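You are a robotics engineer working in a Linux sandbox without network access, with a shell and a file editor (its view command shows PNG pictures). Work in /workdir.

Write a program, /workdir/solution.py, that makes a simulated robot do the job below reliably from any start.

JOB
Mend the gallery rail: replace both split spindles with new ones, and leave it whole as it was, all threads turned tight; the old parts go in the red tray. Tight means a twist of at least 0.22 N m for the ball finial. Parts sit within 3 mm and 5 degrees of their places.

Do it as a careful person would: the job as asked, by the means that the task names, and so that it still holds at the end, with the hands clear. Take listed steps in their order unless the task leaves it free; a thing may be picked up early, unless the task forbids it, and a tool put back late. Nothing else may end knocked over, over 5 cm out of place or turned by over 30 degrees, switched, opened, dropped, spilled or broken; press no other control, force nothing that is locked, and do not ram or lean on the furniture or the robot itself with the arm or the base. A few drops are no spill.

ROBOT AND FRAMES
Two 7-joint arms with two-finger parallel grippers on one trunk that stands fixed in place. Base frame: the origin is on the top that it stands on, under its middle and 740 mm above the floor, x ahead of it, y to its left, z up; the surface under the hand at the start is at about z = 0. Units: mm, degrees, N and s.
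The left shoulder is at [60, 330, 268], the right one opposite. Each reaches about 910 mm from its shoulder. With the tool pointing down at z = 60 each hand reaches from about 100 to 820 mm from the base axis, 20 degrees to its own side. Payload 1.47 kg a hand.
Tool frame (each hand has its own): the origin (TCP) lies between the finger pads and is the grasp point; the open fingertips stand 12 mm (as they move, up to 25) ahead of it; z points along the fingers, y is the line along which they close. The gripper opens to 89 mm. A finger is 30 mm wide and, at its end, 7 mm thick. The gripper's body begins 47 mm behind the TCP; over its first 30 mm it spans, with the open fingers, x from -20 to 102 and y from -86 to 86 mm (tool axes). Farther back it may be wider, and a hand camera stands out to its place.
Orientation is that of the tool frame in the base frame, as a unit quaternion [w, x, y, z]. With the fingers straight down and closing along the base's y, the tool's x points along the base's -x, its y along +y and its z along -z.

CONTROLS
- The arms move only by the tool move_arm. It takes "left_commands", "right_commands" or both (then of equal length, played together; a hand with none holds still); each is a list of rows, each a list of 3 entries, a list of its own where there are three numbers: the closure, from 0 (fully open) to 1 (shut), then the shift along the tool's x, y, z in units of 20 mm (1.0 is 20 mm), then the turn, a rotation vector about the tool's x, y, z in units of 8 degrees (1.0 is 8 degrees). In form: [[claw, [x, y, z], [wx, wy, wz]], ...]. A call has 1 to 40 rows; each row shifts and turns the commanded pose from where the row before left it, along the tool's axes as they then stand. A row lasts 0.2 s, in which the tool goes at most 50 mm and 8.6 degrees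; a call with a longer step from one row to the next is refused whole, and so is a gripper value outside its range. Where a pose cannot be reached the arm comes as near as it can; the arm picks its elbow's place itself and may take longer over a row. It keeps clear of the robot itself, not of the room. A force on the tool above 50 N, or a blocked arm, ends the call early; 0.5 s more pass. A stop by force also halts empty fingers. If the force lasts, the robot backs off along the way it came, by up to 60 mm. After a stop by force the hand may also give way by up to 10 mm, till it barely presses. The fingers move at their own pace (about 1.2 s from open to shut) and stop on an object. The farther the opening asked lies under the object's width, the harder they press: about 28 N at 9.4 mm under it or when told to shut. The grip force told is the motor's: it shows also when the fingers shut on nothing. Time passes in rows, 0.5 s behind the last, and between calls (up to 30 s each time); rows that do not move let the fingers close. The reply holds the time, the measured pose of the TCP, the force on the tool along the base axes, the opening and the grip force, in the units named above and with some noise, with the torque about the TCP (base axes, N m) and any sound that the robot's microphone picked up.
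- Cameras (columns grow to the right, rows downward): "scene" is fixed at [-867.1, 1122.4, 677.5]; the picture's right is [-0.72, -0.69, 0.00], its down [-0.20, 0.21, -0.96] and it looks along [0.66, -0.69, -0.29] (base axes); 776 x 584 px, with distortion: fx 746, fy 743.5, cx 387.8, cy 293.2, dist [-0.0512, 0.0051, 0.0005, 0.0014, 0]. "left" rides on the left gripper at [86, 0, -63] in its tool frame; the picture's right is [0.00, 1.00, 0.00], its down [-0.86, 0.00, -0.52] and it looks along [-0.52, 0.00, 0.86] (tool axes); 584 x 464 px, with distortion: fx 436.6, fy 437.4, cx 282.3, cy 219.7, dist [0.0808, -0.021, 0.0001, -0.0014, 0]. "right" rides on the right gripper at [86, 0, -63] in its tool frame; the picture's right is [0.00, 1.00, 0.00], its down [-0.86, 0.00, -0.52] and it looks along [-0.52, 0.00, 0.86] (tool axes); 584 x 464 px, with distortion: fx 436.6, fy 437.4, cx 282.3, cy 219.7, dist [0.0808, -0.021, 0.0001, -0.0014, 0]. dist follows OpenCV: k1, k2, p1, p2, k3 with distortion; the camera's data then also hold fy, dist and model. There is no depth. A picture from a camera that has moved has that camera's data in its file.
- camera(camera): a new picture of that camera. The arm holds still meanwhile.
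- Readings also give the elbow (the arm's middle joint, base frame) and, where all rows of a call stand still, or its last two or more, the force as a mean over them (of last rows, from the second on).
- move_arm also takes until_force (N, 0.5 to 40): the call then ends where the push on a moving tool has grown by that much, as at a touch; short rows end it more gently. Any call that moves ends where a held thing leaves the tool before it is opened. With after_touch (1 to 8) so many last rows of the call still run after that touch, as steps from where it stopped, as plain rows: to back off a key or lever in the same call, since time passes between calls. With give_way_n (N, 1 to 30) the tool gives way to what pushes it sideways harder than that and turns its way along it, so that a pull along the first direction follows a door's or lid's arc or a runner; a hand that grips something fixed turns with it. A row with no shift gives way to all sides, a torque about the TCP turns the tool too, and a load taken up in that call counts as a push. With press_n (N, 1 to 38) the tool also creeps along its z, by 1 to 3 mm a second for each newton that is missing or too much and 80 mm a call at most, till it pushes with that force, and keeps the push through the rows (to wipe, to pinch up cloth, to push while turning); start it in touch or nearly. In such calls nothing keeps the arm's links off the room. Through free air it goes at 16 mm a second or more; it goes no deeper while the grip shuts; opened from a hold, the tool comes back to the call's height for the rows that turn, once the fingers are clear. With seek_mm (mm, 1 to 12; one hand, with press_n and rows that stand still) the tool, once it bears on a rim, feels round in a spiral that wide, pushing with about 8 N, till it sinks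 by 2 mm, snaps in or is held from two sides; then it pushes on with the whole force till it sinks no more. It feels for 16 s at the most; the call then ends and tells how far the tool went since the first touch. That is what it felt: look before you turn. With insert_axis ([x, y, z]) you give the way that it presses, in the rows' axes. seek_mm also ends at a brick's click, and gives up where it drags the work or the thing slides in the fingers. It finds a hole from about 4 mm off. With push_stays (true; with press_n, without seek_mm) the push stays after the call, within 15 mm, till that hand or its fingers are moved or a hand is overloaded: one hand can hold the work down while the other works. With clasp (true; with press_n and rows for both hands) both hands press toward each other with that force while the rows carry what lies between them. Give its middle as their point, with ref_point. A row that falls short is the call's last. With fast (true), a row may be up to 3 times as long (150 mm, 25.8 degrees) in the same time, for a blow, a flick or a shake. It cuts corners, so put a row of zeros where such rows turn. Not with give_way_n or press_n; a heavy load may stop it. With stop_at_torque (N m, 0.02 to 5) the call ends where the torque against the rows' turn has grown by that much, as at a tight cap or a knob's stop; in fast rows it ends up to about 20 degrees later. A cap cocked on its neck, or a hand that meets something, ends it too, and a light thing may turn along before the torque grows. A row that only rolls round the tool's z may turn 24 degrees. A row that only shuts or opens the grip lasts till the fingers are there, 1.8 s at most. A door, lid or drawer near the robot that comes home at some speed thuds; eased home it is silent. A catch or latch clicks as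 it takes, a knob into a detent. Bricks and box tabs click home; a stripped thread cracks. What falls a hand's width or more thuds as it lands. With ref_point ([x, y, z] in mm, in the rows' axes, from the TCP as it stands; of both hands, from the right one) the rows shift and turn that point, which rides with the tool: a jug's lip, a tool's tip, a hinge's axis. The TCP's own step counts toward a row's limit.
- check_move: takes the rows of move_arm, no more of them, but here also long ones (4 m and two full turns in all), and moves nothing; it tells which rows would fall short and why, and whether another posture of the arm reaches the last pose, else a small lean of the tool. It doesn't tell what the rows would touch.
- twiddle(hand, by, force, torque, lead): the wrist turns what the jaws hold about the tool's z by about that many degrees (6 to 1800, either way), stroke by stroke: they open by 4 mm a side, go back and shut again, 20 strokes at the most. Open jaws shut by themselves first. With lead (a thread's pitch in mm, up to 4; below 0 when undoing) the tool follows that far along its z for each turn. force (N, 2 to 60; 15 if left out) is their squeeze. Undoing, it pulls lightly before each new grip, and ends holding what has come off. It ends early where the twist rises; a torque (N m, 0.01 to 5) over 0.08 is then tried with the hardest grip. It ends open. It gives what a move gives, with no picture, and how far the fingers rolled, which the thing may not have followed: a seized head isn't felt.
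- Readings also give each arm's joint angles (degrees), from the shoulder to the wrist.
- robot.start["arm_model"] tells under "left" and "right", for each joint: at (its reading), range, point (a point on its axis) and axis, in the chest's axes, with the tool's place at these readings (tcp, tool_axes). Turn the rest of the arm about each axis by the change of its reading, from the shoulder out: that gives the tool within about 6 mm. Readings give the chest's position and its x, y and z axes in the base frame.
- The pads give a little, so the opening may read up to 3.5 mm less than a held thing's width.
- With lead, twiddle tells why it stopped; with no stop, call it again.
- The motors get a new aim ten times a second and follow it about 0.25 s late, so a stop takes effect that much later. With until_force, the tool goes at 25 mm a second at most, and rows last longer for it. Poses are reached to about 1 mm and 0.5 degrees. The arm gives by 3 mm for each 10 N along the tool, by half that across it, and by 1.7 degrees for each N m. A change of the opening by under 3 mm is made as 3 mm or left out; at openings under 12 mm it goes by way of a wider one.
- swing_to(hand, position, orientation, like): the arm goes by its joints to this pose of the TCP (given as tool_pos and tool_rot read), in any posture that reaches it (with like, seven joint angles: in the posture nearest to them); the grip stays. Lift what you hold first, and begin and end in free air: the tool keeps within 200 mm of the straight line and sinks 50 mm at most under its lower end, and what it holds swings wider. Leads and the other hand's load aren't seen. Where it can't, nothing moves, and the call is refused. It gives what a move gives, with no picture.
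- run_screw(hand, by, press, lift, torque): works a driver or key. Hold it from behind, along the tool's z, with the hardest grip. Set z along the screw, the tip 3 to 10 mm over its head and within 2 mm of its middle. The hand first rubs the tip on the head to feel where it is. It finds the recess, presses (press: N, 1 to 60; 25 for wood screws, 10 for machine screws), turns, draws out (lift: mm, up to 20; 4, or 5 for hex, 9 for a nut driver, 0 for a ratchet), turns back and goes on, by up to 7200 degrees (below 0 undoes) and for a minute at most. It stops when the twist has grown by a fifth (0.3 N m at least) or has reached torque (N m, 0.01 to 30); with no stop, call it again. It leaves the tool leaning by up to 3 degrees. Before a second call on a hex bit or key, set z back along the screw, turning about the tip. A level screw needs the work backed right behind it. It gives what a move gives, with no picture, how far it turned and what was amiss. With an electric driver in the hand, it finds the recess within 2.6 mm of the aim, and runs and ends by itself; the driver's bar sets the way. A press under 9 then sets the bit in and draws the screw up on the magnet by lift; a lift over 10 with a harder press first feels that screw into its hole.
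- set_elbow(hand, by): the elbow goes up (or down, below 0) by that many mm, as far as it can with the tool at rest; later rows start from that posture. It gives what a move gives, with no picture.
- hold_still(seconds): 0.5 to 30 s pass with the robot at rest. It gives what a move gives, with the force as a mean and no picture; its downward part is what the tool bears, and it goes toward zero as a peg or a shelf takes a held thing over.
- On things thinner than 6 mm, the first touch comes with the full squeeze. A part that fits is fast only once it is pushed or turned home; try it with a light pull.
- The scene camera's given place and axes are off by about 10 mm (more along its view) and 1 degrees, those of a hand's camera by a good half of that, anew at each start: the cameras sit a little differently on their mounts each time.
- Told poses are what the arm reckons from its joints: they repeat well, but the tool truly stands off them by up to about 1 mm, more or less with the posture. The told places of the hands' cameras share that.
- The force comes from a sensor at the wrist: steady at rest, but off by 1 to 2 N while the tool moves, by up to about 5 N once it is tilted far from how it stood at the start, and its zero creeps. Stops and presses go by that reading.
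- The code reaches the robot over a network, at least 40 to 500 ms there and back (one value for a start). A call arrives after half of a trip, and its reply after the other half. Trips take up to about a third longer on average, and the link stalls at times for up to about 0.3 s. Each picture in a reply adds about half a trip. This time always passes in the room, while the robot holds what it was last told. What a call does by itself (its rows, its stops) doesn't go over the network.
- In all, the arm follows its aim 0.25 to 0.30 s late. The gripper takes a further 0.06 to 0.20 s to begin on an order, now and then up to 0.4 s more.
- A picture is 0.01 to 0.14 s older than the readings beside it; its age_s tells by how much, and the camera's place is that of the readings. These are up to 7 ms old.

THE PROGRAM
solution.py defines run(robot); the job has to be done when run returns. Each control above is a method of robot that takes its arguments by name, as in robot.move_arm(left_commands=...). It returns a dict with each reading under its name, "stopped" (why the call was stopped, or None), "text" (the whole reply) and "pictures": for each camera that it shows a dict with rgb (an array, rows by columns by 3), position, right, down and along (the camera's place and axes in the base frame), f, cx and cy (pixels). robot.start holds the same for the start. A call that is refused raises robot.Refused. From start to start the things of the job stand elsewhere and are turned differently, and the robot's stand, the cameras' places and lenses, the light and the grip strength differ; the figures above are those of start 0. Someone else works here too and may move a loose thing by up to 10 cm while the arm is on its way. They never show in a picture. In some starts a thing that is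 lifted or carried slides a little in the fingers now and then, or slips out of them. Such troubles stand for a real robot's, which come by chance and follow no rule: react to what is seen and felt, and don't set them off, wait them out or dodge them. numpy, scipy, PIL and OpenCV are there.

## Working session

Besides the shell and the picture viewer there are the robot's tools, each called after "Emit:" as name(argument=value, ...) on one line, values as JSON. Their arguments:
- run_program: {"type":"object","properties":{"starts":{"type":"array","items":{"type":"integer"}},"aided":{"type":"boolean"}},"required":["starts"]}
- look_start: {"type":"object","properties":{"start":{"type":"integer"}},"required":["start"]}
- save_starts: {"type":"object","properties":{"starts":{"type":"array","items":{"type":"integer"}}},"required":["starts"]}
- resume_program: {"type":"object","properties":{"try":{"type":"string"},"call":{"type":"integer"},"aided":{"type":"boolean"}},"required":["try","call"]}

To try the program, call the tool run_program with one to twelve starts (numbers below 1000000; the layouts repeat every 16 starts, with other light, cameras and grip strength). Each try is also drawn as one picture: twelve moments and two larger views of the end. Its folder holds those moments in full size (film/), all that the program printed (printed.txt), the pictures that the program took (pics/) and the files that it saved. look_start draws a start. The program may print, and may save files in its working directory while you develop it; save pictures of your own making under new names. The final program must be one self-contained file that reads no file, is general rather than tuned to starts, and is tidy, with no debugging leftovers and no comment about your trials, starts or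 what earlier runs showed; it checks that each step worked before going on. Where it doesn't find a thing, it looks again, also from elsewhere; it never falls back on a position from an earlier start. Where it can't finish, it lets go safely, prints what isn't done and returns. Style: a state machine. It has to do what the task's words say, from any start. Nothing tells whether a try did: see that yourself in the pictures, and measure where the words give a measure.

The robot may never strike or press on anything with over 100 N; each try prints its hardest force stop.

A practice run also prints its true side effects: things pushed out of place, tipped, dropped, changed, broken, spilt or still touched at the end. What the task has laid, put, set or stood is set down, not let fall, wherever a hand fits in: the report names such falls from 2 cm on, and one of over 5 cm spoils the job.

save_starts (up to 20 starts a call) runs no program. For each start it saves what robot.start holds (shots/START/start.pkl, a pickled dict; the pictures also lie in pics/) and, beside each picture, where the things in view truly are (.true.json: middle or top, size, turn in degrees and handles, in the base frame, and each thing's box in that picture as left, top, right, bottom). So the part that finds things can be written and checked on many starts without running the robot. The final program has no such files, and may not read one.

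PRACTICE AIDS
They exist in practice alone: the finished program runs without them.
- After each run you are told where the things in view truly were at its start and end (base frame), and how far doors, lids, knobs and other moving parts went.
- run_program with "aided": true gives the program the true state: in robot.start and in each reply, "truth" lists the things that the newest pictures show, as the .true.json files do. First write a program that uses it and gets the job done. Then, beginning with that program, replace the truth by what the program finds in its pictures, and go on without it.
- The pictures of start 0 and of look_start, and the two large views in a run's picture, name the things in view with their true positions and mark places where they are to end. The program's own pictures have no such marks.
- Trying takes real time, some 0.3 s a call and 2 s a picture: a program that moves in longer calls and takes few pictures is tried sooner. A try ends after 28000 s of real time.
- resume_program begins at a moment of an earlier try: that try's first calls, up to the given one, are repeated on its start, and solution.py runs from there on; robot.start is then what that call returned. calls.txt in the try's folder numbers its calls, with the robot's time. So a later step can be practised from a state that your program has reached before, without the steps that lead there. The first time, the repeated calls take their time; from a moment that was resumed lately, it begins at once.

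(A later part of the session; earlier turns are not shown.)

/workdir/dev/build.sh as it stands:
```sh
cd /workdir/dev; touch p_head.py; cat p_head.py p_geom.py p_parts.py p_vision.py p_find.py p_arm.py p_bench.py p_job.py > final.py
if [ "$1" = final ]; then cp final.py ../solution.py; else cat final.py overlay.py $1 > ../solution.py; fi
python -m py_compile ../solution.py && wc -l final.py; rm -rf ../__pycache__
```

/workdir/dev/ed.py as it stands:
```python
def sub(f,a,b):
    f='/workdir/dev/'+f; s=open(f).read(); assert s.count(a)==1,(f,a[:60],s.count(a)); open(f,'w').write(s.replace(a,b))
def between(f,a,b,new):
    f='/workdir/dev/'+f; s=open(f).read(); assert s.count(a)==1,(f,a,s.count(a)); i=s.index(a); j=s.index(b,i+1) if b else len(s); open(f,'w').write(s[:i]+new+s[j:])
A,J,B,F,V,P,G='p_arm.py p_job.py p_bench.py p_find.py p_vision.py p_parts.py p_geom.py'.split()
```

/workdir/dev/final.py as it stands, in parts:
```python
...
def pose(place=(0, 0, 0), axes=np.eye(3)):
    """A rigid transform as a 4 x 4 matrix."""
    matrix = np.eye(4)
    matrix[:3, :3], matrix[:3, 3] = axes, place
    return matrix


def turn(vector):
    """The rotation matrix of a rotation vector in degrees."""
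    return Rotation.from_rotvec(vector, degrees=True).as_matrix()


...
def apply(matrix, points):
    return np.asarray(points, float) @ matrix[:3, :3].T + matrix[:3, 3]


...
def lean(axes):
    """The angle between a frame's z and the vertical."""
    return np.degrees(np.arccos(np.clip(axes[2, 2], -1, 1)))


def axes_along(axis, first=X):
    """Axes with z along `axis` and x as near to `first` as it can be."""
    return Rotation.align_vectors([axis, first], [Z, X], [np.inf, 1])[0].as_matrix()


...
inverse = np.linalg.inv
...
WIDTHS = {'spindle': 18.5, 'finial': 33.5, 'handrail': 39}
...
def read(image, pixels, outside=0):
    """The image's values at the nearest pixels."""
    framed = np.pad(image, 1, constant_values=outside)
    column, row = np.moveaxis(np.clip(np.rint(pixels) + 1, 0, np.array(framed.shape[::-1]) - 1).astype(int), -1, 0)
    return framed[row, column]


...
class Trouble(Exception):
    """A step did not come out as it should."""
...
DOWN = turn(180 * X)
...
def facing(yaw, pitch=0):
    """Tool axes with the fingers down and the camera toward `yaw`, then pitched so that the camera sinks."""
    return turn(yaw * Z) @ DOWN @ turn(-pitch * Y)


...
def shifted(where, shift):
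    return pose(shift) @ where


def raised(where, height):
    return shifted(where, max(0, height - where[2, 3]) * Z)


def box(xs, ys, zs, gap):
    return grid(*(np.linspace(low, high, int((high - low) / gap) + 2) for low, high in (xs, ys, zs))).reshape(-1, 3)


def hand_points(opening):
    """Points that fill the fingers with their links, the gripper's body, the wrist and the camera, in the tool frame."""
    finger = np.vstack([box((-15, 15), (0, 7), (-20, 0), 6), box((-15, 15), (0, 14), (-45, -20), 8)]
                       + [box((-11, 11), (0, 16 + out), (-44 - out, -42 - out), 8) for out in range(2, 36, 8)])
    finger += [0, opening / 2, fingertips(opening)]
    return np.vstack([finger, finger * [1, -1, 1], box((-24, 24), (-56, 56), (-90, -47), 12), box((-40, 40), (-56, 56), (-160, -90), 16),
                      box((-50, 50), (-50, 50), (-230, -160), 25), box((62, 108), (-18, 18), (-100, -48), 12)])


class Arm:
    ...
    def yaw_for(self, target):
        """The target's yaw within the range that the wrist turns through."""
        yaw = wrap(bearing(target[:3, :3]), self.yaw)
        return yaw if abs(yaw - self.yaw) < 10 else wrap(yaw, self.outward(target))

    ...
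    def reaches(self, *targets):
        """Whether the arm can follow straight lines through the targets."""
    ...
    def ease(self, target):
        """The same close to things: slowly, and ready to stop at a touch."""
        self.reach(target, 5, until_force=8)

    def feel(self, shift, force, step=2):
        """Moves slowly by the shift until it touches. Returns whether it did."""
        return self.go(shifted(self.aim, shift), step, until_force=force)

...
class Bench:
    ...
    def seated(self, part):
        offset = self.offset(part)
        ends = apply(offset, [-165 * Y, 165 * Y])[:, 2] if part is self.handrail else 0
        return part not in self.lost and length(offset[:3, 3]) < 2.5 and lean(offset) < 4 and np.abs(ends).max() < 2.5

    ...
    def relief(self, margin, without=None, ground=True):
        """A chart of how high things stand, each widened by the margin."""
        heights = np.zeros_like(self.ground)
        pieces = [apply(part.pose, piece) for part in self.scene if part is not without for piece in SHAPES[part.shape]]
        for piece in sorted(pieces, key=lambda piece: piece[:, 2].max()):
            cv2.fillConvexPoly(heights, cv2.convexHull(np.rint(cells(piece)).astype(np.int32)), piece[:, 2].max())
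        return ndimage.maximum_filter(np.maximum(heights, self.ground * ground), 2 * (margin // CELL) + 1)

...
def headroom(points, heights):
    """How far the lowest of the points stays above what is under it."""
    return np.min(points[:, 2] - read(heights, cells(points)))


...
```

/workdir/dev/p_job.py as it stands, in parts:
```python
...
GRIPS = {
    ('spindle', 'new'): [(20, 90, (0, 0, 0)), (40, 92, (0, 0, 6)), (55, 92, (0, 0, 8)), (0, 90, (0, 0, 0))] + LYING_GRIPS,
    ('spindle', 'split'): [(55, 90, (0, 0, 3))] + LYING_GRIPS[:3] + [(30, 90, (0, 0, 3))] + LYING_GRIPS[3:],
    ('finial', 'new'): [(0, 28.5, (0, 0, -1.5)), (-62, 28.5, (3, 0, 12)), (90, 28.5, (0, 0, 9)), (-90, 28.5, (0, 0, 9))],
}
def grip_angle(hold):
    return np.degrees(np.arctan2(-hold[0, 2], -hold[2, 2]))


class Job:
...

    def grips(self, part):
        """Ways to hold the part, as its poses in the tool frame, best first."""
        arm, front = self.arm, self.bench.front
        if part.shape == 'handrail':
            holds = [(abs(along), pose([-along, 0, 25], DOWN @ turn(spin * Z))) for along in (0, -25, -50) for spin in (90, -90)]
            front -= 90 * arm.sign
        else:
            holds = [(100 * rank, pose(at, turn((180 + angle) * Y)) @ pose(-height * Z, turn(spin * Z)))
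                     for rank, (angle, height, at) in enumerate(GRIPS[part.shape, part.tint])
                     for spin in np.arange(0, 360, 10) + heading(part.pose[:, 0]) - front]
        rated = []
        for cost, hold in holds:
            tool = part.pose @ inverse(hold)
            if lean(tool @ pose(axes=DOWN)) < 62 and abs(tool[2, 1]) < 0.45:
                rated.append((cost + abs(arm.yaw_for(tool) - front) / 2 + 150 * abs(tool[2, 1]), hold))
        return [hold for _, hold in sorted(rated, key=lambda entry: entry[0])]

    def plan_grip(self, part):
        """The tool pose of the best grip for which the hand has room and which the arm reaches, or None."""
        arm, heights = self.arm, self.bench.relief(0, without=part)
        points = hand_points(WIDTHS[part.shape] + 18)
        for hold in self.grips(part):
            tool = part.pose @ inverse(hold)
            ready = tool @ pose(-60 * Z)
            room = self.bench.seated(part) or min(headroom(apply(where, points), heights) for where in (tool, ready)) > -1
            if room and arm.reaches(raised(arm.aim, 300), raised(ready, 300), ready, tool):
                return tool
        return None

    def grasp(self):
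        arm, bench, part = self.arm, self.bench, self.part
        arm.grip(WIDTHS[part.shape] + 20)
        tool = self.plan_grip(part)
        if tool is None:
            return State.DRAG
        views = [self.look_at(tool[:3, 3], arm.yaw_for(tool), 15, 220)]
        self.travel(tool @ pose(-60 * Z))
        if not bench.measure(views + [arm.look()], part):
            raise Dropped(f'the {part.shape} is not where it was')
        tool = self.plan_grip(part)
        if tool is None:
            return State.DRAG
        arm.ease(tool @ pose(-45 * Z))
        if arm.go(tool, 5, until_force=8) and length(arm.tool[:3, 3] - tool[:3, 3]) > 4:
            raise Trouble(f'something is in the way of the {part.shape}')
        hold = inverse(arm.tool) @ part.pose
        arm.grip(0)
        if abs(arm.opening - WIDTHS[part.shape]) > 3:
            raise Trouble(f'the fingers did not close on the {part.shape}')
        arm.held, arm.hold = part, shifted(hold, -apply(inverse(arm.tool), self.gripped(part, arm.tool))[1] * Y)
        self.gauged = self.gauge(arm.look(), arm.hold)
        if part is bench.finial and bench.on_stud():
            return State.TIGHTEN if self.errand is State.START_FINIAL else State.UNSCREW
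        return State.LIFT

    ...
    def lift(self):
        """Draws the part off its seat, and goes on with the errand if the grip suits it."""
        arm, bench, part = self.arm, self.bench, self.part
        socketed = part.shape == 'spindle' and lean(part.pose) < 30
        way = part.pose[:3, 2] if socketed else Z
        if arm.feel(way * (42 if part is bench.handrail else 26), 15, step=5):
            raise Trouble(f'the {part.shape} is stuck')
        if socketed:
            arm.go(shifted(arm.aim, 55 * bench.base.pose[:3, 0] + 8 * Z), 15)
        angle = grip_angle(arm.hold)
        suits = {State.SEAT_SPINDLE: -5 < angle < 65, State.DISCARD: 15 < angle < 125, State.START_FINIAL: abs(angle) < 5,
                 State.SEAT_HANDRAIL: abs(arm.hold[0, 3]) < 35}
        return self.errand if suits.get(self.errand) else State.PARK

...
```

```bash
cd /workdir; sed -n '186,208p' runs/017_start22/log.txt | grep -v look | cut -c1-170; python - <<'EOF'
exec(open('dev/ed.py').read())
sub(A,"    finger = np.vstack([box((-15, 15), (0, 7), (-20, 0), 6), box(","    finger = np.vstack([box((-11, 11), (0, 7), (-1, 0), 6), box((-15, 15), (0, 7), (-20, -4), 6), box(")
between(J,"    def grips(self, part):","    def grasp(self):",'''    def grips(self, part):
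        """Tool poses that grip the part, best first."""
        arm, front, frame = self.arm, self.bench.front, part.pose
        if part.shape == 'handrail':
            holds = [(abs(along), pose([-along, 0, 25], DOWN @ turn(spin * Z))) for along in (0, -25, -50) for spin in (90, -90)]
            front -= 90 * arm.sign
        else:
            frame = pose(part.place, axes_along(frame[:3, 2], facing(front)[:, 0] if lean(frame) < 5 else Z))
            holds = [(100 * rank, pose(at, turn((180 + angle) * Y)) @ pose(-height * Z, turn(spin * Z)))
                     for rank, (angle, height, at) in enumerate(GRIPS[part.shape, part.tint]) for spin in range(0, 360, 15)]
        rated = [(cost + abs(arm.yaw_for(tool) - front) / 2 + 150 * abs(tool[2, 1]), tool)
                 for cost, tool in ((cost, frame @ inverse(hold)) for cost, hold in holds)
                 if lean(tool @ pose(axes=DOWN)) < 62 and abs(tool[2, 1]) < 0.45]
        return [tool for _, tool in sorted(rated, key=lambda entry: entry[0])]

    def plan_grip(self, part):
        """The best grip for which the hand has room and which the arm reaches, or None."""
        arm, heights = self.arm, self.bench.relief(0, without=part)
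        points = hand_points(WIDTHS[part.shape] + 18)
        for tool in self.grips(part):
            lacking = 1 - min(headroom(apply(tool @ pose(-back * Z), points), heights) for back in (0, 25, 60))
            if self.bench.seated(part) or lacking < 3.5:
                tool = shifted(tool, np.clip(lacking, 0, 3.5) * Z * (not self.bench.seated(part)))
                ready = tool @ pose(-60 * Z)
                if arm.reaches(raised(arm.aim, 300), raised(ready, 300), ready, tool):
                    return tool
        return None

''')
between(J,"        socketed = part.shape","        angle = grip_angle(arm.hold)\n        suits",'''        slotted = part.shape == 'spindle' and bench.seated(part)
        way = part.pose[:3, 2] if lean(part.pose) < 30 else Z
        if arm.feel(way * (42 if part is bench.handrail else 26), 15, step=5):
            raise Trouble(f'the {part.shape} is stuck')
        if slotted:
            arm.ease(shifted(arm.aim, 55 * bench.base.pose[:3, 0] + 8 * Z))
''')
EOF
sh dev/build.sh inj.py
```

```text
[430]    move r [207.   18.8 127.1] yaw 0 pitch 55 F [1.2 0.7 0.6] o 18.4 q4,7 119.0 46.0 {'until_force': 15} 
[430]    TRUE split [205, 19, 92] y-90 t0
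[432]    move r [261.8  19.6 135.4] yaw 0 pitch 55 F [1.2 0.7 0.5] o 18.4 q4,7 108.0 46.0  
[432]    TRUE split [260, 20, 100] y-90 t0
[432] STATE DISCARD ('spindle', 'split') State.DISCARD
[439]    move r [ 308.6 -268.   141.9] yaw -180 pitch -24 F [ 1.3  0.5 -0.2] o 18.4 q4,7 146.0 -171.0  
[439]    TRUE split [275, -268, 133] y90 t78
[439]  gauge 0.70 [74.5 -1.3 52.7] angle 56.8
[439]  hold [73.6  0.3 54.3] angle 54.9 spindle/split mid=[ 274.9 -267.7  132.8] lean=78.5 ERR=[-0.1  0.3 -0.2] t78
[441]    move r [ 309.8 -267.6  102.6] yaw -180 pitch -23 F [ 0.7  0.3 -0.3] o 18.4 q4,7 149.0 -172.0  
[441]    TRUE split [276, -268, 93] y91 t78
[441] INJECT split State.DISCARD
[445]    move r [ 309.6 -268.    44.5] yaw -179 pitch -23 F [0.7 0.2 0. ] o 28.1 q4,7 152.0 -174.0  
[445]    TRUE split [293, -268, 15] y91 t92
[445] TROUBLE Dropped('(injected) split at [ 310. -268.   44.]')
[445] STATE SEARCH ('spindle', 'split') State.DISCARD
[447]    move r [ 309.6 -267.1   44.6] yaw -179 pitch -23 F [ 0.5  0.3 -0.3] o 88.9 q4,7 152.0 -173.0  
[447]    TRUE split [296, -282, 15] y89 t92 red tr[278, -262, 20] y-92 t0
[451]    move r [ 309.2 -267.3   75.5] yaw -179 pitch -23 F [ 0.7  0.1 -0.2] o 88.9 q4,7 151.0 -173.0  
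[456]    move r [ 299.4 -428.1  400.6] yaw -0 pitch -0 F [-0.2 -0.1 -0.6] o 88.9 q4,7 122.0 -34.0  
[458]    move r [ 300.9 -429.7  400.4] yaw 0 pitch 0 F [-0.2 -0.1 -0.4] o 88.9 q4,7 122.0 -35.0  
[458]    move l [300.5 430.2 399.5] yaw 0 pitch -0 F [-0.5 -0.5  0.1] o 58.3 q4,7 122.0 -18.0  
1301 final.py
```

```bash
cd /workdir; ls; ls dev; wc -l dev/p_*.py; cat dev/p_job.py
```

```text
dev
pics
runs
shots
solution.py
start0
view
a1.py
a2.py
build.sh
cam0.py
dump.py
e1.py
e2.py
e3.py
e4.py
e5.py
ed.py
final.py
h.py
h2.py
inj.py
kin.py
lib0.py
mont.py
mounts.pkl
overlay.py
p_arm.py
p_bench.py
p_find.py
p_geom.py
p_head.py
p_job.py
p_parts.py
p_vision.py
sum.py
t1.py
t2.py
t3.py
t4.py
t5.py
t6.py
t7.py
t8.py
t9.py
x1.py
  188 dev/p_arm.py
  129 dev/p_bench.py
   90 dev/p_find.py
   79 dev/p_geom.py
    0 dev/p_head.py
  573 dev/p_job.py
   58 dev/p_parts.py
  184 dev/p_vision.py
 1301 total


# ---------------------------------------------------------------- the job

State = Enum('State', 'SURVEY CHOOSE GRASP UNSCREW LIFT PARK DISCARD SEAT_SPINDLE SEAT_HANDRAIL START_FINIAL TIGHTEN '
                      'SEARCH DRAG BACK_OFF FINISH')

THREAD_PITCH = 1.25
TIGHT = 0.35
FIRM_PULL = 4.5  # less than the rail weighs, more than any one part
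MOST_STEPS, MOST_REPEATS = 200, 4

# Grips on turned parts, best first: the angle from the fingers to the part's foot (toward the camera),
# the height on the part that is gripped, and where that lies in the tool frame.
LYING_GRIPS = [(60, 94, (-6, 0, 18)), (75, 94, (-3, 0, 16)), (90, 94, (0, 0, 15)), (-90, 94, (0, 0, 15)),
               (-60, 94, (6, 0, 18)), (120, 94, (6, 0, 18))]
GRIPS = {
    ('spindle', 'new'): [(20, 90, (0, 0, 0)), (40, 92, (0, 0, 6)), (55, 92, (0, 0, 8)), (0, 90, (0, 0, 0))] + LYING_GRIPS,
    ('spindle', 'split'): [(55, 90, (0, 0, 3))] + LYING_GRIPS[:3] + [(30, 90, (0, 0, 3))] + LYING_GRIPS[3:],
    ('finial', 'new'): [(0, 28.5, (0, 0, -1.5)), (-62, 28.5, (3, 0, 12)), (90, 28.5, (0, 0, 9)), (-90, 28.5, (0, 0, 9))],
}


def grip_angle(hold):
    return np.degrees(np.arctan2(-hold[0, 2], -hold[2, 2]))


class Job:
    """The states of the repair. Each does one step, checks it, and returns the next state."""

    def __init__(self, robot):
        self.robot, self.arms = robot, [Arm(robot, 'left'), Arm(robot, 'right')]
        self.arm = self.fitter = self.clearer = self.arms[0]
        self.bench = self.part = self.errand = self.gauged = None
        self.tight, self.surveys = False, 0

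    # ------------------------------------------------------------ moving about

    def arm_near(self, place):
        return self.arms[int(place[1] < 0)]

    def use(self, arm):
        """Gives the bench over to one arm."""
        if arm is not self.arm:
            self.travel(self.arm.resting)
            self.arm = arm

    def swept(self):
        """Points of the hand and its load, in the tool frame."""
        arm = self.arm
        return np.vstack([hand_points(arm.opening)] + ([apply(arm.hold, arm.held.corners)] if arm.held else []))

    def travel(self, target):
        """Goes up, over and down to the target, no higher than what lies between asks."""
        arm, points = self.arm, self.swept()
        heights = self.bench.relief(14, without=arm.held)
        cruise = max(where[2, 3] + 18 - headroom(apply(where, points), heights) for where in arm.path(target, 15))
        if cruise > arm.aim[2, 3]:
            arm.go(raised(arm.aim, cruise))
        if cruise > target[2, 3]:
            arm.go(raised(target, cruise))
        arm.reach(target)

    def viewpoint(self, point, yaw, slant, distance):
        """A pose for looking at a point, farther off if the hand has no room or cannot get there; or None."""
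        arm, heights, points = self.arm, self.bench.relief(14, without=self.arm.held), self.swept()
        for farther in range(0, 240, 40):
            target = arm.viewpoint(point, yaw, slant, distance + farther)
            if headroom(apply(target, points), heights) > 15 and arm.reaches(raised(arm.aim, target[2, 3]), target):
                return target
        return None

    def look_from(self, point, ways, distance, most=1):
        """Pictures of a point from the first of the ways, each a yaw and a slant, that the arm can take."""
        views = []
        for yaw, slant in ways:
            target = self.viewpoint(point, yaw, slant, distance) if len(views) < most else None
            if target is not None:
                self.travel(target)
                views.append(self.arm.look())
        if len(views) < min(most, 2):
            raise Trouble(f'the {self.arm.side} camera does not get a view of {point.round()}')
        return views

    def look_at(self, point, yaw, slant, distance):
        return self.look_from(point, [(yaw, slant), (self.bench.front, 20)], distance)[0]

    def overview(self, attempt):
        """Pictures of the whole table from high up; each further attempt looks from another side."""
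        views = []
        for arm in self.arms:
            arm.reach(raised(arm.aim, 400))
        for arm in self.arms:
            for side in (320, 40):
                arm.reach(arm.viewpoint(np.array([300, side * arm.sign, 0]), -90 * arm.sign * (attempt % 3), 15, 480))
                views.append(arm.look())
            arm.reach(arm.resting)
        return views

    def find_near(self, place, shape, tint):
        """Looks at a place from three sides and returns the parts of that kind that are there."""
        bench, ways = self.bench, ((60, 28), (0, 40), (-60, 28), (0, 10), (120, 20), (-120, 20))
        views = self.look_from(place, [(bench.front + yaw, slant) for yaw, slant in ways], 320, most=3)
        seats = [bench.seat(shape, slot) for slot in (bench.empty_slots() if shape == 'spindle' else [0])]
        return locate(views, shape, tint, place, bench.scene, seats)

    def find_tray(self, views):
        for patch in patches(views, 'red', 38, [self.arm.held] * bool(self.arm.held), least=3000):
            where, size = flat_pose(patch)
            if np.all(np.abs(size - [140, 195]) < 35):
                self.bench.tray = Part('tray', 'red', where)
                fit(views, [self.bench.tray], (8, 8, 0, 0, 0, 4), self.bench.scene)
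                return
        raise Trouble('the red tray is not to be seen')

    # ------------------------------------------------------------ looking things over

    def survey(self):
        for arm in self.arms:
            arm.unwind()
        self.bench, views = None, self.overview(self.surveys)
        self.surveys += 1
        frames = [where for where, size in map(flat_pose, patches(views, 'dark', 125)) if abs(size[1] - 385) < 40]
        if not frames:
            raise Trouble('the rail is not to be seen')
        bench = self.bench = Bench(frames[0])
        self.find_tray(views)
        bench.chart_ground(views)
        self.clearer = self.arm_near(bench.tray.place)
        self.fitter = self.arms[self.clearer is self.arms[0]]
        for arm in (self.clearer, self.fitter):
            self.use(arm)
            self.calibrate([view for view in views if view.eye is arm.eye])
        for patch in patches(views, 'new', 50, bench.scene, least=150)[:3]:
            if len(bench.spindles) < len(SLOTS) + 2:
                bench.spindles += self.find_near(patch.mean(axis=0), 'spindle', 'new')
        tints = [part.tint for part in bench.spindles]
        if tints.count('split') != 2 or tints.count('new') < len(SLOTS):
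            raise Trouble(f'{tints.count("split")} split and {tints.count("new")} sound spindles are to be seen')
        self.find_tray(views)
        bench.chart_ground(views)
        return State.CHOOSE

    def calibrate(self, far):
        """Learns from the rail how the camera sits on the hand, where the rail is, and which spindles are split."""
        arm, bench = self.arm, self.bench
        middle, back = bench.base.place + 70 * Z, -arm.sign
        views = [self.look_at(middle, bench.front, 50, 290)]
        for yaw in (0, 90 * back):
            self.travel(pose(bench.finial.place + 90 * Z, facing(bench.front + yaw)))
            views.append(arm.look())
        views += [self.look_at(middle, bench.front + 180 * back, 22, 340), far[-1]]
        options = dict(spread=(10, 10, 0, 0, 0, 3), mount_spread=(4, 4, 9, 0.6, 0.6, 0.6))
        bench.fit_rail(views, reaches=(48, 32, 22, 14, 9, 5), **options)
        if not bench.spindles:
            for slot in SLOTS:
                kinds = [Part('spindle', tint, bench.seat('spindle', slot)) for tint in ('new', 'split')]
                bench.spindles.append(max(kinds, key=lambda part: cover(views[:1], part, bench.scene)))
        if bench.fit_rail(views, reaches=(8, 5, 3, 2, 2), **options) < 0.6:
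            raise Trouble(f'the {arm.side} camera does not make out the rail')

    def examine(self):
        """Looks the rail over from the front and notes where each part on it stands."""
        bench = self.bench
        views = [self.look_at(apply(bench.base.pose, [0, 40 * side, 75]), bench.front + 15 * side, 48, 320) for side in (1, -1)]
        mounted = [part for part in bench.loose if bench.seated(part)]
        bench.fit_rail(views)
        for part in mounted:
            if not bench.measure(views, part, (0, 0, 3, 1, 0, 1) if part is bench.handrail else (0, 0, 3, 0, 0, 0)):
                bench.lose(part)
            elif bench.seated(part):
                part.pose = bench.seat(part.shape, bench.slot_of(part))

    def next_errand(self):
        """The part to take next and what to do with it, or None when all is done."""
        bench = self.bench
        old, empty = bench.old_parts_left(), bench.empty_slots()
        if old or empty or not bench.seated(bench.handrail):
            for part in [bench.finial] + [bench.handrail] * bool(empty):
                if not bench.off_rail(part):
                    return part, State.PARK
            if old:
                return min(old, key=bench.seated), State.DISCARD
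            if empty:
                spares = [part for part in bench.spindles if part.tint == 'new' and not bench.seated(part)]
                return min(spares, key=lambda part: length(part.place - bench.base.place)), State.SEAT_SPINDLE
            return bench.handrail, State.SEAT_HANDRAIL
        return None if self.tight and bench.seated(bench.finial) else (bench.finial, State.START_FINIAL)

    def choose(self):
        """Checks the rail after the last step and picks the next one."""
        self.examine()
        if self.bench.lost:
            return State.SEARCH
        if not self.next_errand():
            return State.FINISH
        self.part, self.errand = self.next_errand()
        arm = self.clearer if self.errand is State.DISCARD else self.fitter
        if arm is not self.arm:
            self.use(arm)
            return State.CHOOSE
        return State.GRASP

    def search(self):
        """Finds a part that has fallen or was moved, and checks that the others are where they were."""
        bench, part = self.bench, self.bench.lost[0]
        self.arm.held = None
        self.arm.grip(89)
        self.robot.hold_still(seconds=2)
        self.travel(self.arm.resting)
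        for attempt in range(3):
            views = self.overview(attempt)
            for other in bench.loose:
                if not bench.seated(other) and cover(views, other, bench.scene) < 0.4:
                    bench.lose(other)
            for place in sightings(views, part.tint, bench.scene, bench.ground < 80)[:3]:
                self.use(self.arm_near(place - bench.base.place))
                for found in self.find_near(place, part.shape, part.tint):
                    part.pose = found.pose
                    bench.lost.remove(part)
                    return State.CHOOSE
            self.travel(self.arm.resting)
        raise Trouble(f'the {part.shape} is not to be found')

    # ------------------------------------------------------------ taking

    def grips(self, part):
        """Tool poses that grip the part, best first."""
        arm, front, frame = self.arm, self.bench.front, part.pose
        if part.shape == 'handrail':
            holds = [(abs(along), pose([-along, 0, 25], DOWN @ turn(spin * Z))) for along in (0, -25, -50) for spin in (90, -90)]
            front -= 90 * arm.sign
        else:
            frame = pose(part.place, axes_along(frame[:3, 2], facing(front)[:, 0] if lean(frame) < 5 else Z))
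            holds = [(100 * rank, pose(at, turn((180 + angle) * Y)) @ pose(-height * Z, turn(spin * Z)))
                     for rank, (angle, height, at) in enumerate(GRIPS[part.shape, part.tint]) for spin in range(0, 360, 15)]
        rated = [(cost + abs(arm.yaw_for(tool) - front) / 2 + 150 * abs(tool[2, 1]), tool)
                 for cost, tool in ((cost, frame @ inverse(hold)) for cost, hold in holds)
                 if lean(tool @ pose(axes=DOWN)) < 62 and abs(tool[2, 1]) < 0.45]
        return [tool for _, tool in sorted(rated, key=lambda entry: entry[0])]

    def plan_grip(self, part):
        """The best grip for which the hand has room and which the arm reaches, or None."""
        arm, heights = self.arm, self.bench.relief(0, without=part)
        points = hand_points(WIDTHS[part.shape] + 18)
        for tool in self.grips(part):
            lacking = 1 - min(headroom(apply(tool @ pose(-back * Z), points), heights) for back in (0, 25, 60))
            if self.bench.seated(part) or lacking < 3.5:
                tool = shifted(tool, np.clip(lacking, 0, 3.5) * Z * (not self.bench.seated(part)))
                ready = tool @ pose(-60 * Z)
                if arm.reaches(raised(arm.aim, 300), raised(ready, 300), ready, tool):
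                    return tool
        return None

    def grasp(self):
        arm, bench, part = self.arm, self.bench, self.part
        arm.grip(WIDTHS[part.shape] + 20)
        tool = self.plan_grip(part)
        if tool is None:
            return State.DRAG
        views = [self.look_at(tool[:3, 3], arm.yaw_for(tool), 15, 220)]
        self.travel(tool @ pose(-60 * Z))
        if not bench.measure(views + [arm.look()], part):
            raise Dropped(f'the {part.shape} is not where it was')
        tool = self.plan_grip(part)
        if tool is None:
            return State.DRAG
        arm.ease(tool @ pose(-45 * Z))
        if arm.go(tool, 5, until_force=8) and length(arm.tool[:3, 3] - tool[:3, 3]) > 4:
            raise Trouble(f'something is in the way of the {part.shape}')
        hold = inverse(arm.tool) @ part.pose
        arm.grip(0)
        if abs(arm.opening - WIDTHS[part.shape]) > 3:
            raise Trouble(f'the fingers did not close on the {part.shape}')
        arm.held, arm.hold = part, shifted(hold, -apply(inverse(arm.tool), self.gripped(part, arm.tool))[1] * Y)
        self.gauged = self.gauge(arm.look(), arm.hold)
        if part is bench.finial and bench.on_stud():
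            return State.TIGHTEN if self.errand is State.START_FINIAL else State.UNSCREW
        return State.LIFT

    def drag(self):
        """Draws a part that the fingers cannot get round into the open with their tips."""
        arm, bench, part = self.arm, self.bench, self.part
        way, heights = bench.way_out(part, 60), bench.relief(4, without=part)
        line = part.pose[:3, 1 if part.shape == 'handrail' else 2] * np.ptp(part.corners, axis=0).max()
        arm.grip(0)
        for pitch, along, yaw in product((0, 25), (0, 0.3, -0.3), (0, 90, -90, 180)):
            spot = part.middle + along * line
            spot[2] = read(bench.relief(2), cells(spot))
            tool = pose(spot, facing(heading(way) + yaw, pitch)) @ pose(-fingertips(0) * Z)
            if headroom(apply(tool, hand_points(0)), heights) > 1 and arm.reaches(raised(arm.aim, 300), raised(tool, 300), tool):
                self.travel(shifted(tool, 40 * Z))
                if arm.feel(-50 * Z, 3):
                    arm.go(shifted(arm.aim, -2 * Z))
                    arm.feel(way, 15, step=4)
                arm.go(shifted(arm.aim, 50 * Z), 15)
                raise Dropped(f'the {part.shape} had to be drawn into the open')
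        raise Trouble(f'the {arm.side} hand cannot get at the {part.shape}')

    @staticmethod
    def gripped(part, tool):
        """The point of the part's middle line that is nearest to the pads."""
        line = part.pose[:3, 1 if part.shape == 'handrail' else 2]
        return part.middle + line * (line @ (tool[:3, 3] - part.middle))

    def gauge(self, view, hold, slides=(0,)):
        """How the picture shows the held part to lie in the hand, and how well it bears that out."""
        part, tried = self.arm.held, []
        for slide in slides:
            part.pose = shifted(view.tool @ hold, -slide * Z)
            support = fit([view], [part], (3, 0.7, 3, 0.7, 4, 0.7), (), (20, 12, 7, 4, 2, 2), view.tool)
            if part.shape == 'handrail' and not self.bench.seated(part):
                centre_on_hole(view, part)
            tried.append((support, inverse(view.tool) @ part.pose))
        part.pose = view.tool @ self.arm.hold
        return max(tried, key=lambda entry: entry[0])

    def check_hold(self):
        """Looks at the held part and allows for any slide in the fingers. Returns the picture."""
        arm, (support, seen) = self.arm, self.gauged
        view = arm.look()
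        now = self.gauge(view, seen)
        if now[0] < 0.8 * support:
            now = self.gauge(view, seen, (0, 6, 12, 18, 24))
        corners = arm.held.corners
        if now[0] > 0.5 * support and length(apply(now[1], corners) - apply(seen, corners), axis=1).max() > 2.5:
            arm.hold, self.gauged = now[1] @ inverse(seen) @ arm.hold, now
            arm.held.pose = arm.tool @ arm.hold
        return view

    def unscrew(self):
        arm = self.arm
        self.tight = False
        for _ in range(6):
            if 'come off' in arm.twiddle(by=-1800, lead=-THREAD_PITCH):
                return State.LIFT
        raise Trouble('the finial does not come off')

    def lift(self):
        """Draws the part off its seat, and goes on with the errand if the grip suits it."""
        arm, bench, part = self.arm, self.bench, self.part
        slotted = part.shape == 'spindle' and bench.seated(part)
        way = part.pose[:3, 2] if lean(part.pose) < 30 else Z
        if arm.feel(way * (42 if part is bench.handrail else 26), 15, step=5):
            raise Trouble(f'the {part.shape} is stuck')
        if slotted:
            arm.ease(shifted(arm.aim, 55 * bench.base.pose[:3, 0] + 8 * Z))
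        angle = grip_angle(arm.hold)
        suits = {State.SEAT_SPINDLE: -5 < angle < 65, State.DISCARD: 15 < angle < 125, State.START_FINIAL: abs(angle) < 5,
                 State.SEAT_HANDRAIL: abs(arm.hold[0, 3]) < 35}
        return self.errand if suits.get(self.errand) else State.PARK

    # ------------------------------------------------------------ setting down

    def holding(self, place, yaw, tip=0):
        """The tool pose, at this yaw, that puts the held part's origin at a place, tipped away from its foot's side."""
        hold, level = self.arm.hold, facing(yaw)
        axis = np.cos(np.radians(tip)) * Z - np.sin(np.radians(tip)) * level[:, 0]
        axes = Rotation.align_vectors([axis, level[:, 1]], [hold[:3, 2], Y], [np.inf, 1])[0].as_matrix()
        return pose(place - axes @ hold[:3, 3], axes)

    def laying(self, middle, yaw, tip):
        """The same with the part's middle over a place, and part or fingers just touching there."""
        tool = self.holding(np.zeros(3), yaw, tip)
        centre = apply(tool @ self.arm.hold @ inverse(self.arm.held.pose), self.arm.held.middle)
        return shifted(tool, middle - [*centre[:2], apply(tool, self.swept())[:, 2].min()])

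    def put_down(self, tool):
        """Lowers the part until it rests, lets go of it, and backs off."""
        arm, part = self.arm, self.arm.held
        arm.ease(shifted(tool, 12 * Z))
        if not arm.feel(-30 * Z, 3):
            raise Trouble(f'nothing bears the {part.shape}')
        arm.let_go()
        arm.go(shifted(arm.aim, 50 * Z), 15)

    def parking(self):
        """A tool pose that sets the held part on a free piece of table: upright if the grip allows, else lying."""
        arm, bench, part = self.arm, self.bench, self.arm.held
        angle, heights = grip_angle(arm.hold), bench.relief(25, without=part)
        if part is bench.handrail:
            wanted, yaws, tip = [120, 0, 0], [-90], 0
        elif part is bench.finial and abs(angle) < 68:
            wanted, yaws, tip = [195, 200 * arm.sign, 0], [0] if abs(angle) < 30 else [-180, -135, -90], 0
        else:
            wanted, yaws, tip = [200, 100 * arm.sign, 0], [-160, -90, -20], 85 * np.sign(angle)
        shifts = sorted(grid(np.arange(-20, 130, 10), np.arange(-200, 201, 10), [0]).reshape(-1, 3), key=length)
        for yaw in yaws:
            first = self.laying(apply(bench.base.pose, wanted), bench.front + yaw * arm.sign, tip)
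            points = apply(first, self.swept())
            room = (shifted(first, shift) for shift in shifts if headroom(points + shift, heights) > -0.5)
            for tool in list(islice(room, 1)):
                if arm.reaches(raised(arm.aim, 200), raised(tool, 200), tool):
                    return tool
        raise Trouble(f'there is no free place for the {part.shape}')

    def park(self):
        arm, bench, part = self.arm, self.bench, self.arm.held
        self.travel(shifted(self.parking(), 30 * Z))
        self.check_hold()
        self.put_down(self.parking())
        part.pose = shifted(part.pose, -part.lowest * Z)
        if not bench.measure([arm.look()], part, (4, 4, 0.5, 3, 3, 4)):
            raise Dropped(f'the {part.shape} did not stay where it was put')
        return State.CHOOSE

    def tray_lane(self):
        """A tool pose that lays the held spindle along the tray, on the side where the other one is not."""
        arm, bench, tray = self.arm, self.bench, self.bench.tray
        others = [part.middle for part in bench.spindles if part is not arm.held and bench.in_tray(part)] or [bench.base.place]
        lane = max(apply(tray.pose, [[22, 0, 4], [-22, 0, 4]]), key=lambda place: length(place - others[0]))
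        inward = wrap(heading(tray.pose[:, 1]), -140 * arm.sign, 180)
        for yaw in inward + arm.sign * np.array([0, 12, 180, 168, 192]):
            tool = self.laying(lane, yaw, 78)
            if arm.reaches(raised(arm.aim, 200), raised(tool, 200), tool):
                return tool
        raise Trouble('the tray is out of reach')

    def discard(self):
        arm, bench, part = self.arm, self.bench, self.arm.held
        self.travel(shifted(self.tray_lane(), 110 * Z))
        view = self.check_hold()
        fit([view], [bench.tray], (5, 5, 0, 0, 0, 3), bench.scene)
        if patches([view], 'red', 20, bench.scene, least=300) or cover([view], bench.tray, bench.scene) < 0.6:
            self.find_tray([self.look_at(bench.tray.place + side * Y, bench.front, 15, 450) for side in (70, -70)])
            self.travel(shifted(self.tray_lane(), 110 * Z))
            self.check_hold()
        tool = self.tray_lane()
        arm.reach(shifted(tool, 70 * Z))
        self.put_down(tool)
        middle, axis = part.middle * [1, 1, 0] + 15 * Z, part.pose[:3, 2] * [1, 1, 0]
        part.pose = pose(middle, axes_along(axis, Z)) @ pose(-56.5 * Z)
        view = self.look_at(middle, arm.yaw, 15, 280)
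        fit([view], [part], (8, 8, 0, 0, 0, 8), bench.scene, (24, 14, 9, 5, 3), pose(middle))
        if cover([view], part, bench.scene) < 0.6:
            raise Dropped('the split spindle is not where it was laid')
        return State.CHOOSE

    def lower_into(self, place, yaw, hover, force):
        """Lowers the held part from `hover` mm over its seat until it bears. Returns the gap that is left."""
        arm = self.arm
        arm.ease(self.holding(place + hover * Z, yaw))
        arm.feel(-(hover + 8) * Z, force, step=1.5)
        self.check_hold()
        return arm.held.place[2] - place[2]

    def seat_part(self, slot, yaw, hover):
        """Lets the held part down onto its tenon or tenons, feeling for them if it does not go home at once."""
        arm, bench, part = self.arm, self.bench, self.arm.held
        for attempt in range(4):
            place = bench.seat(part.shape, slot)[:3, 3]
            arm.ease(self.holding(place + (hover + 15) * Z, yaw))
            view = self.check_hold()
            if part.shape == 'spindle':
                face = bench.base.pose @ pose([0, slot, BASE_TOP])
                hole = find_hole(view, face, (5, 5))
                place = place if hole is None else place + face[:3, :3] @ hole
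            gap = self.lower_into(place, yaw, hover, 7)
            if gap > 2 and (attempt or gap < 8):
                arm.press(10, **({'seek_mm': 4} if attempt else {}))
                gap = part.place[2] - place[2]
            if gap < 2:
                arm.let_go()
                part.pose = bench.seat(part.shape, slot)
                arm.go(shifted(arm.aim, 60 * Z), 15)
                return State.CHOOSE
            arm.go(shifted(arm.aim, (hover + 15 - gap) * Z), 10)
        raise Trouble(f'the {part.shape} does not go home')

    def seat_spindle(self):
        bench = self.bench
        slot = min(bench.empty_slots(), key=lambda slot: length(bench.seat('spindle', slot)[:3, 3] - self.part.place))
        self.travel(self.holding(apply(bench.seat('spindle', slot), [60, 0, 31]), bench.front))
        self.check_hold()
        return self.seat_part(slot, bench.front, 16)

    def seat_handrail(self):
        yaw = self.bench.front - 90 * self.arm.sign
        self.travel(self.holding(self.bench.seat('handrail')[:3, 3] + 50 * Z, yaw))
        return self.seat_part(0, yaw, 35)

    def start_finial(self):
        """Sets the finial on the stud and turns it until a light pull shows that the thread has caught."""
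        arm, bench = self.arm, self.bench
        yaw = bench.front + 60
        self.travel(self.holding(bench.seat('finial')[:3, 3] + 30 * Z, yaw))
        for attempt in range(3):
            place = bench.seat('finial')[:3, 3]
            arm.reach(self.holding(place + 30 * Z, yaw))
            self.check_hold()
            if lean(arm.hold @ pose(axes=DOWN)) > 4 or length(arm.hold[:2, 3]) > 3.5:
                return State.PARK
            axis = pose(place - facing(yaw) @ arm.hold[:3, 3], facing(yaw))
            arm.ease(shifted(axis, 16 * Z))
            unloaded = arm.force[2]
            arm.feel(-20 * Z, 3, step=1)
            if attempt:
                arm.press(6, seek_mm=4)
            arm.press(5, roll=135)
            if arm.feel(6 * Z, FIRM_PULL, step=1) or arm.force[2] < unloaded - FIRM_PULL:
                arm.feel(-3 * Z, 3, step=1)
                return State.TIGHTEN
            arm.go(shifted(arm.aim, 15 * Z), 5)
        raise Trouble('the finial does not catch its thread')

    def tighten(self):
        arm = self.arm
        arm.let_go()
        for _ in range(6):
            arm.go(raised(arm.aim, SEATS['finial'] + 36))
            if 'rose to the torque' in arm.twiddle(by=1800, lead=THREAD_PITCH, torque=TIGHT):
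                self.tight = True
                break
        arm.grip(60)
        arm.go(shifted(arm.aim, 60 * Z), 15)
        self.bench.finial.pose = self.bench.seat('finial')
        if not self.tight:
            raise Trouble('the finial does not come tight')
        return State.CHOOSE

    # ------------------------------------------------------------ trouble, and the end

    def back_off(self):
        """Gets clear after a step that went wrong; what is in the hand is then set down."""
        arm = self.arm
        if not self.bench or not self.part:
            return State.SURVEY
        if arm.held and arm.feel(45 * Z, FIRM_PULL, step=5):
            arm.let_go()
        if arm.held:
            return State.PARK
        arm.grip(max(arm.opening, WIDTHS[self.part.shape] + 20))
        arm.go(shifted(arm.aim, 60 * Z), 15)
        arm.unwind()
        return State.SEARCH if self.bench.lost else State.CHOOSE

    def finish(self):
        """Lets go of anything held where it is borne, takes the hands clear, and tells what is left undone."""
        for arm in (self.arm, *self.arms):
            with suppress(Trouble, self.robot.Refused):
                if arm.held:
                    arm.feel(-arm.aim[2, 3] * Z, 3, step=5)
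                    arm.let_go()
            with suppress(Trouble, self.robot.Refused):
                arm.go(raised(arm.aim, 400))
                arm.go(arm.resting)
        print(self.report())

    def report(self):
        bench = self.bench
        if not bench or not self.part:
            return 'Not done: the rail, the spares and the tray were not all found; nothing was touched.'
        undone = {'a split spindle is not in the tray': bench.old_parts_left(),
                  'a sound spindle is missing from the rail': bench.empty_slots(),
                  'the handrail is not on': not bench.seated(bench.handrail),
                  'the finial is not on and tight': not (self.tight and bench.seated(bench.finial))}
        return 'Not done: ' + '; '.join(what for what, so in undone.items() if so) if any(undone.values()) else 'The rail is mended.'


def run(robot):
    job, state, setbacks = Job(robot), State.SURVEY, Counter()
    for _ in range(MOST_STEPS):
        if state is State.FINISH or max(setbacks.values(), default=0) > MOST_REPEATS:
            break
        try:
            state = getattr(job, state.name.lower())()
        except (Trouble, robot.Refused) as trouble:
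            print(f'{state.name}: {trouble}')
            setbacks[state, job.part] += 1
            if isinstance(trouble, Dropped):
                job.bench.lose(job.part)
            state = State.SEARCH if isinstance(trouble, Dropped) else State.BACK_OFF
    job.finish()
```

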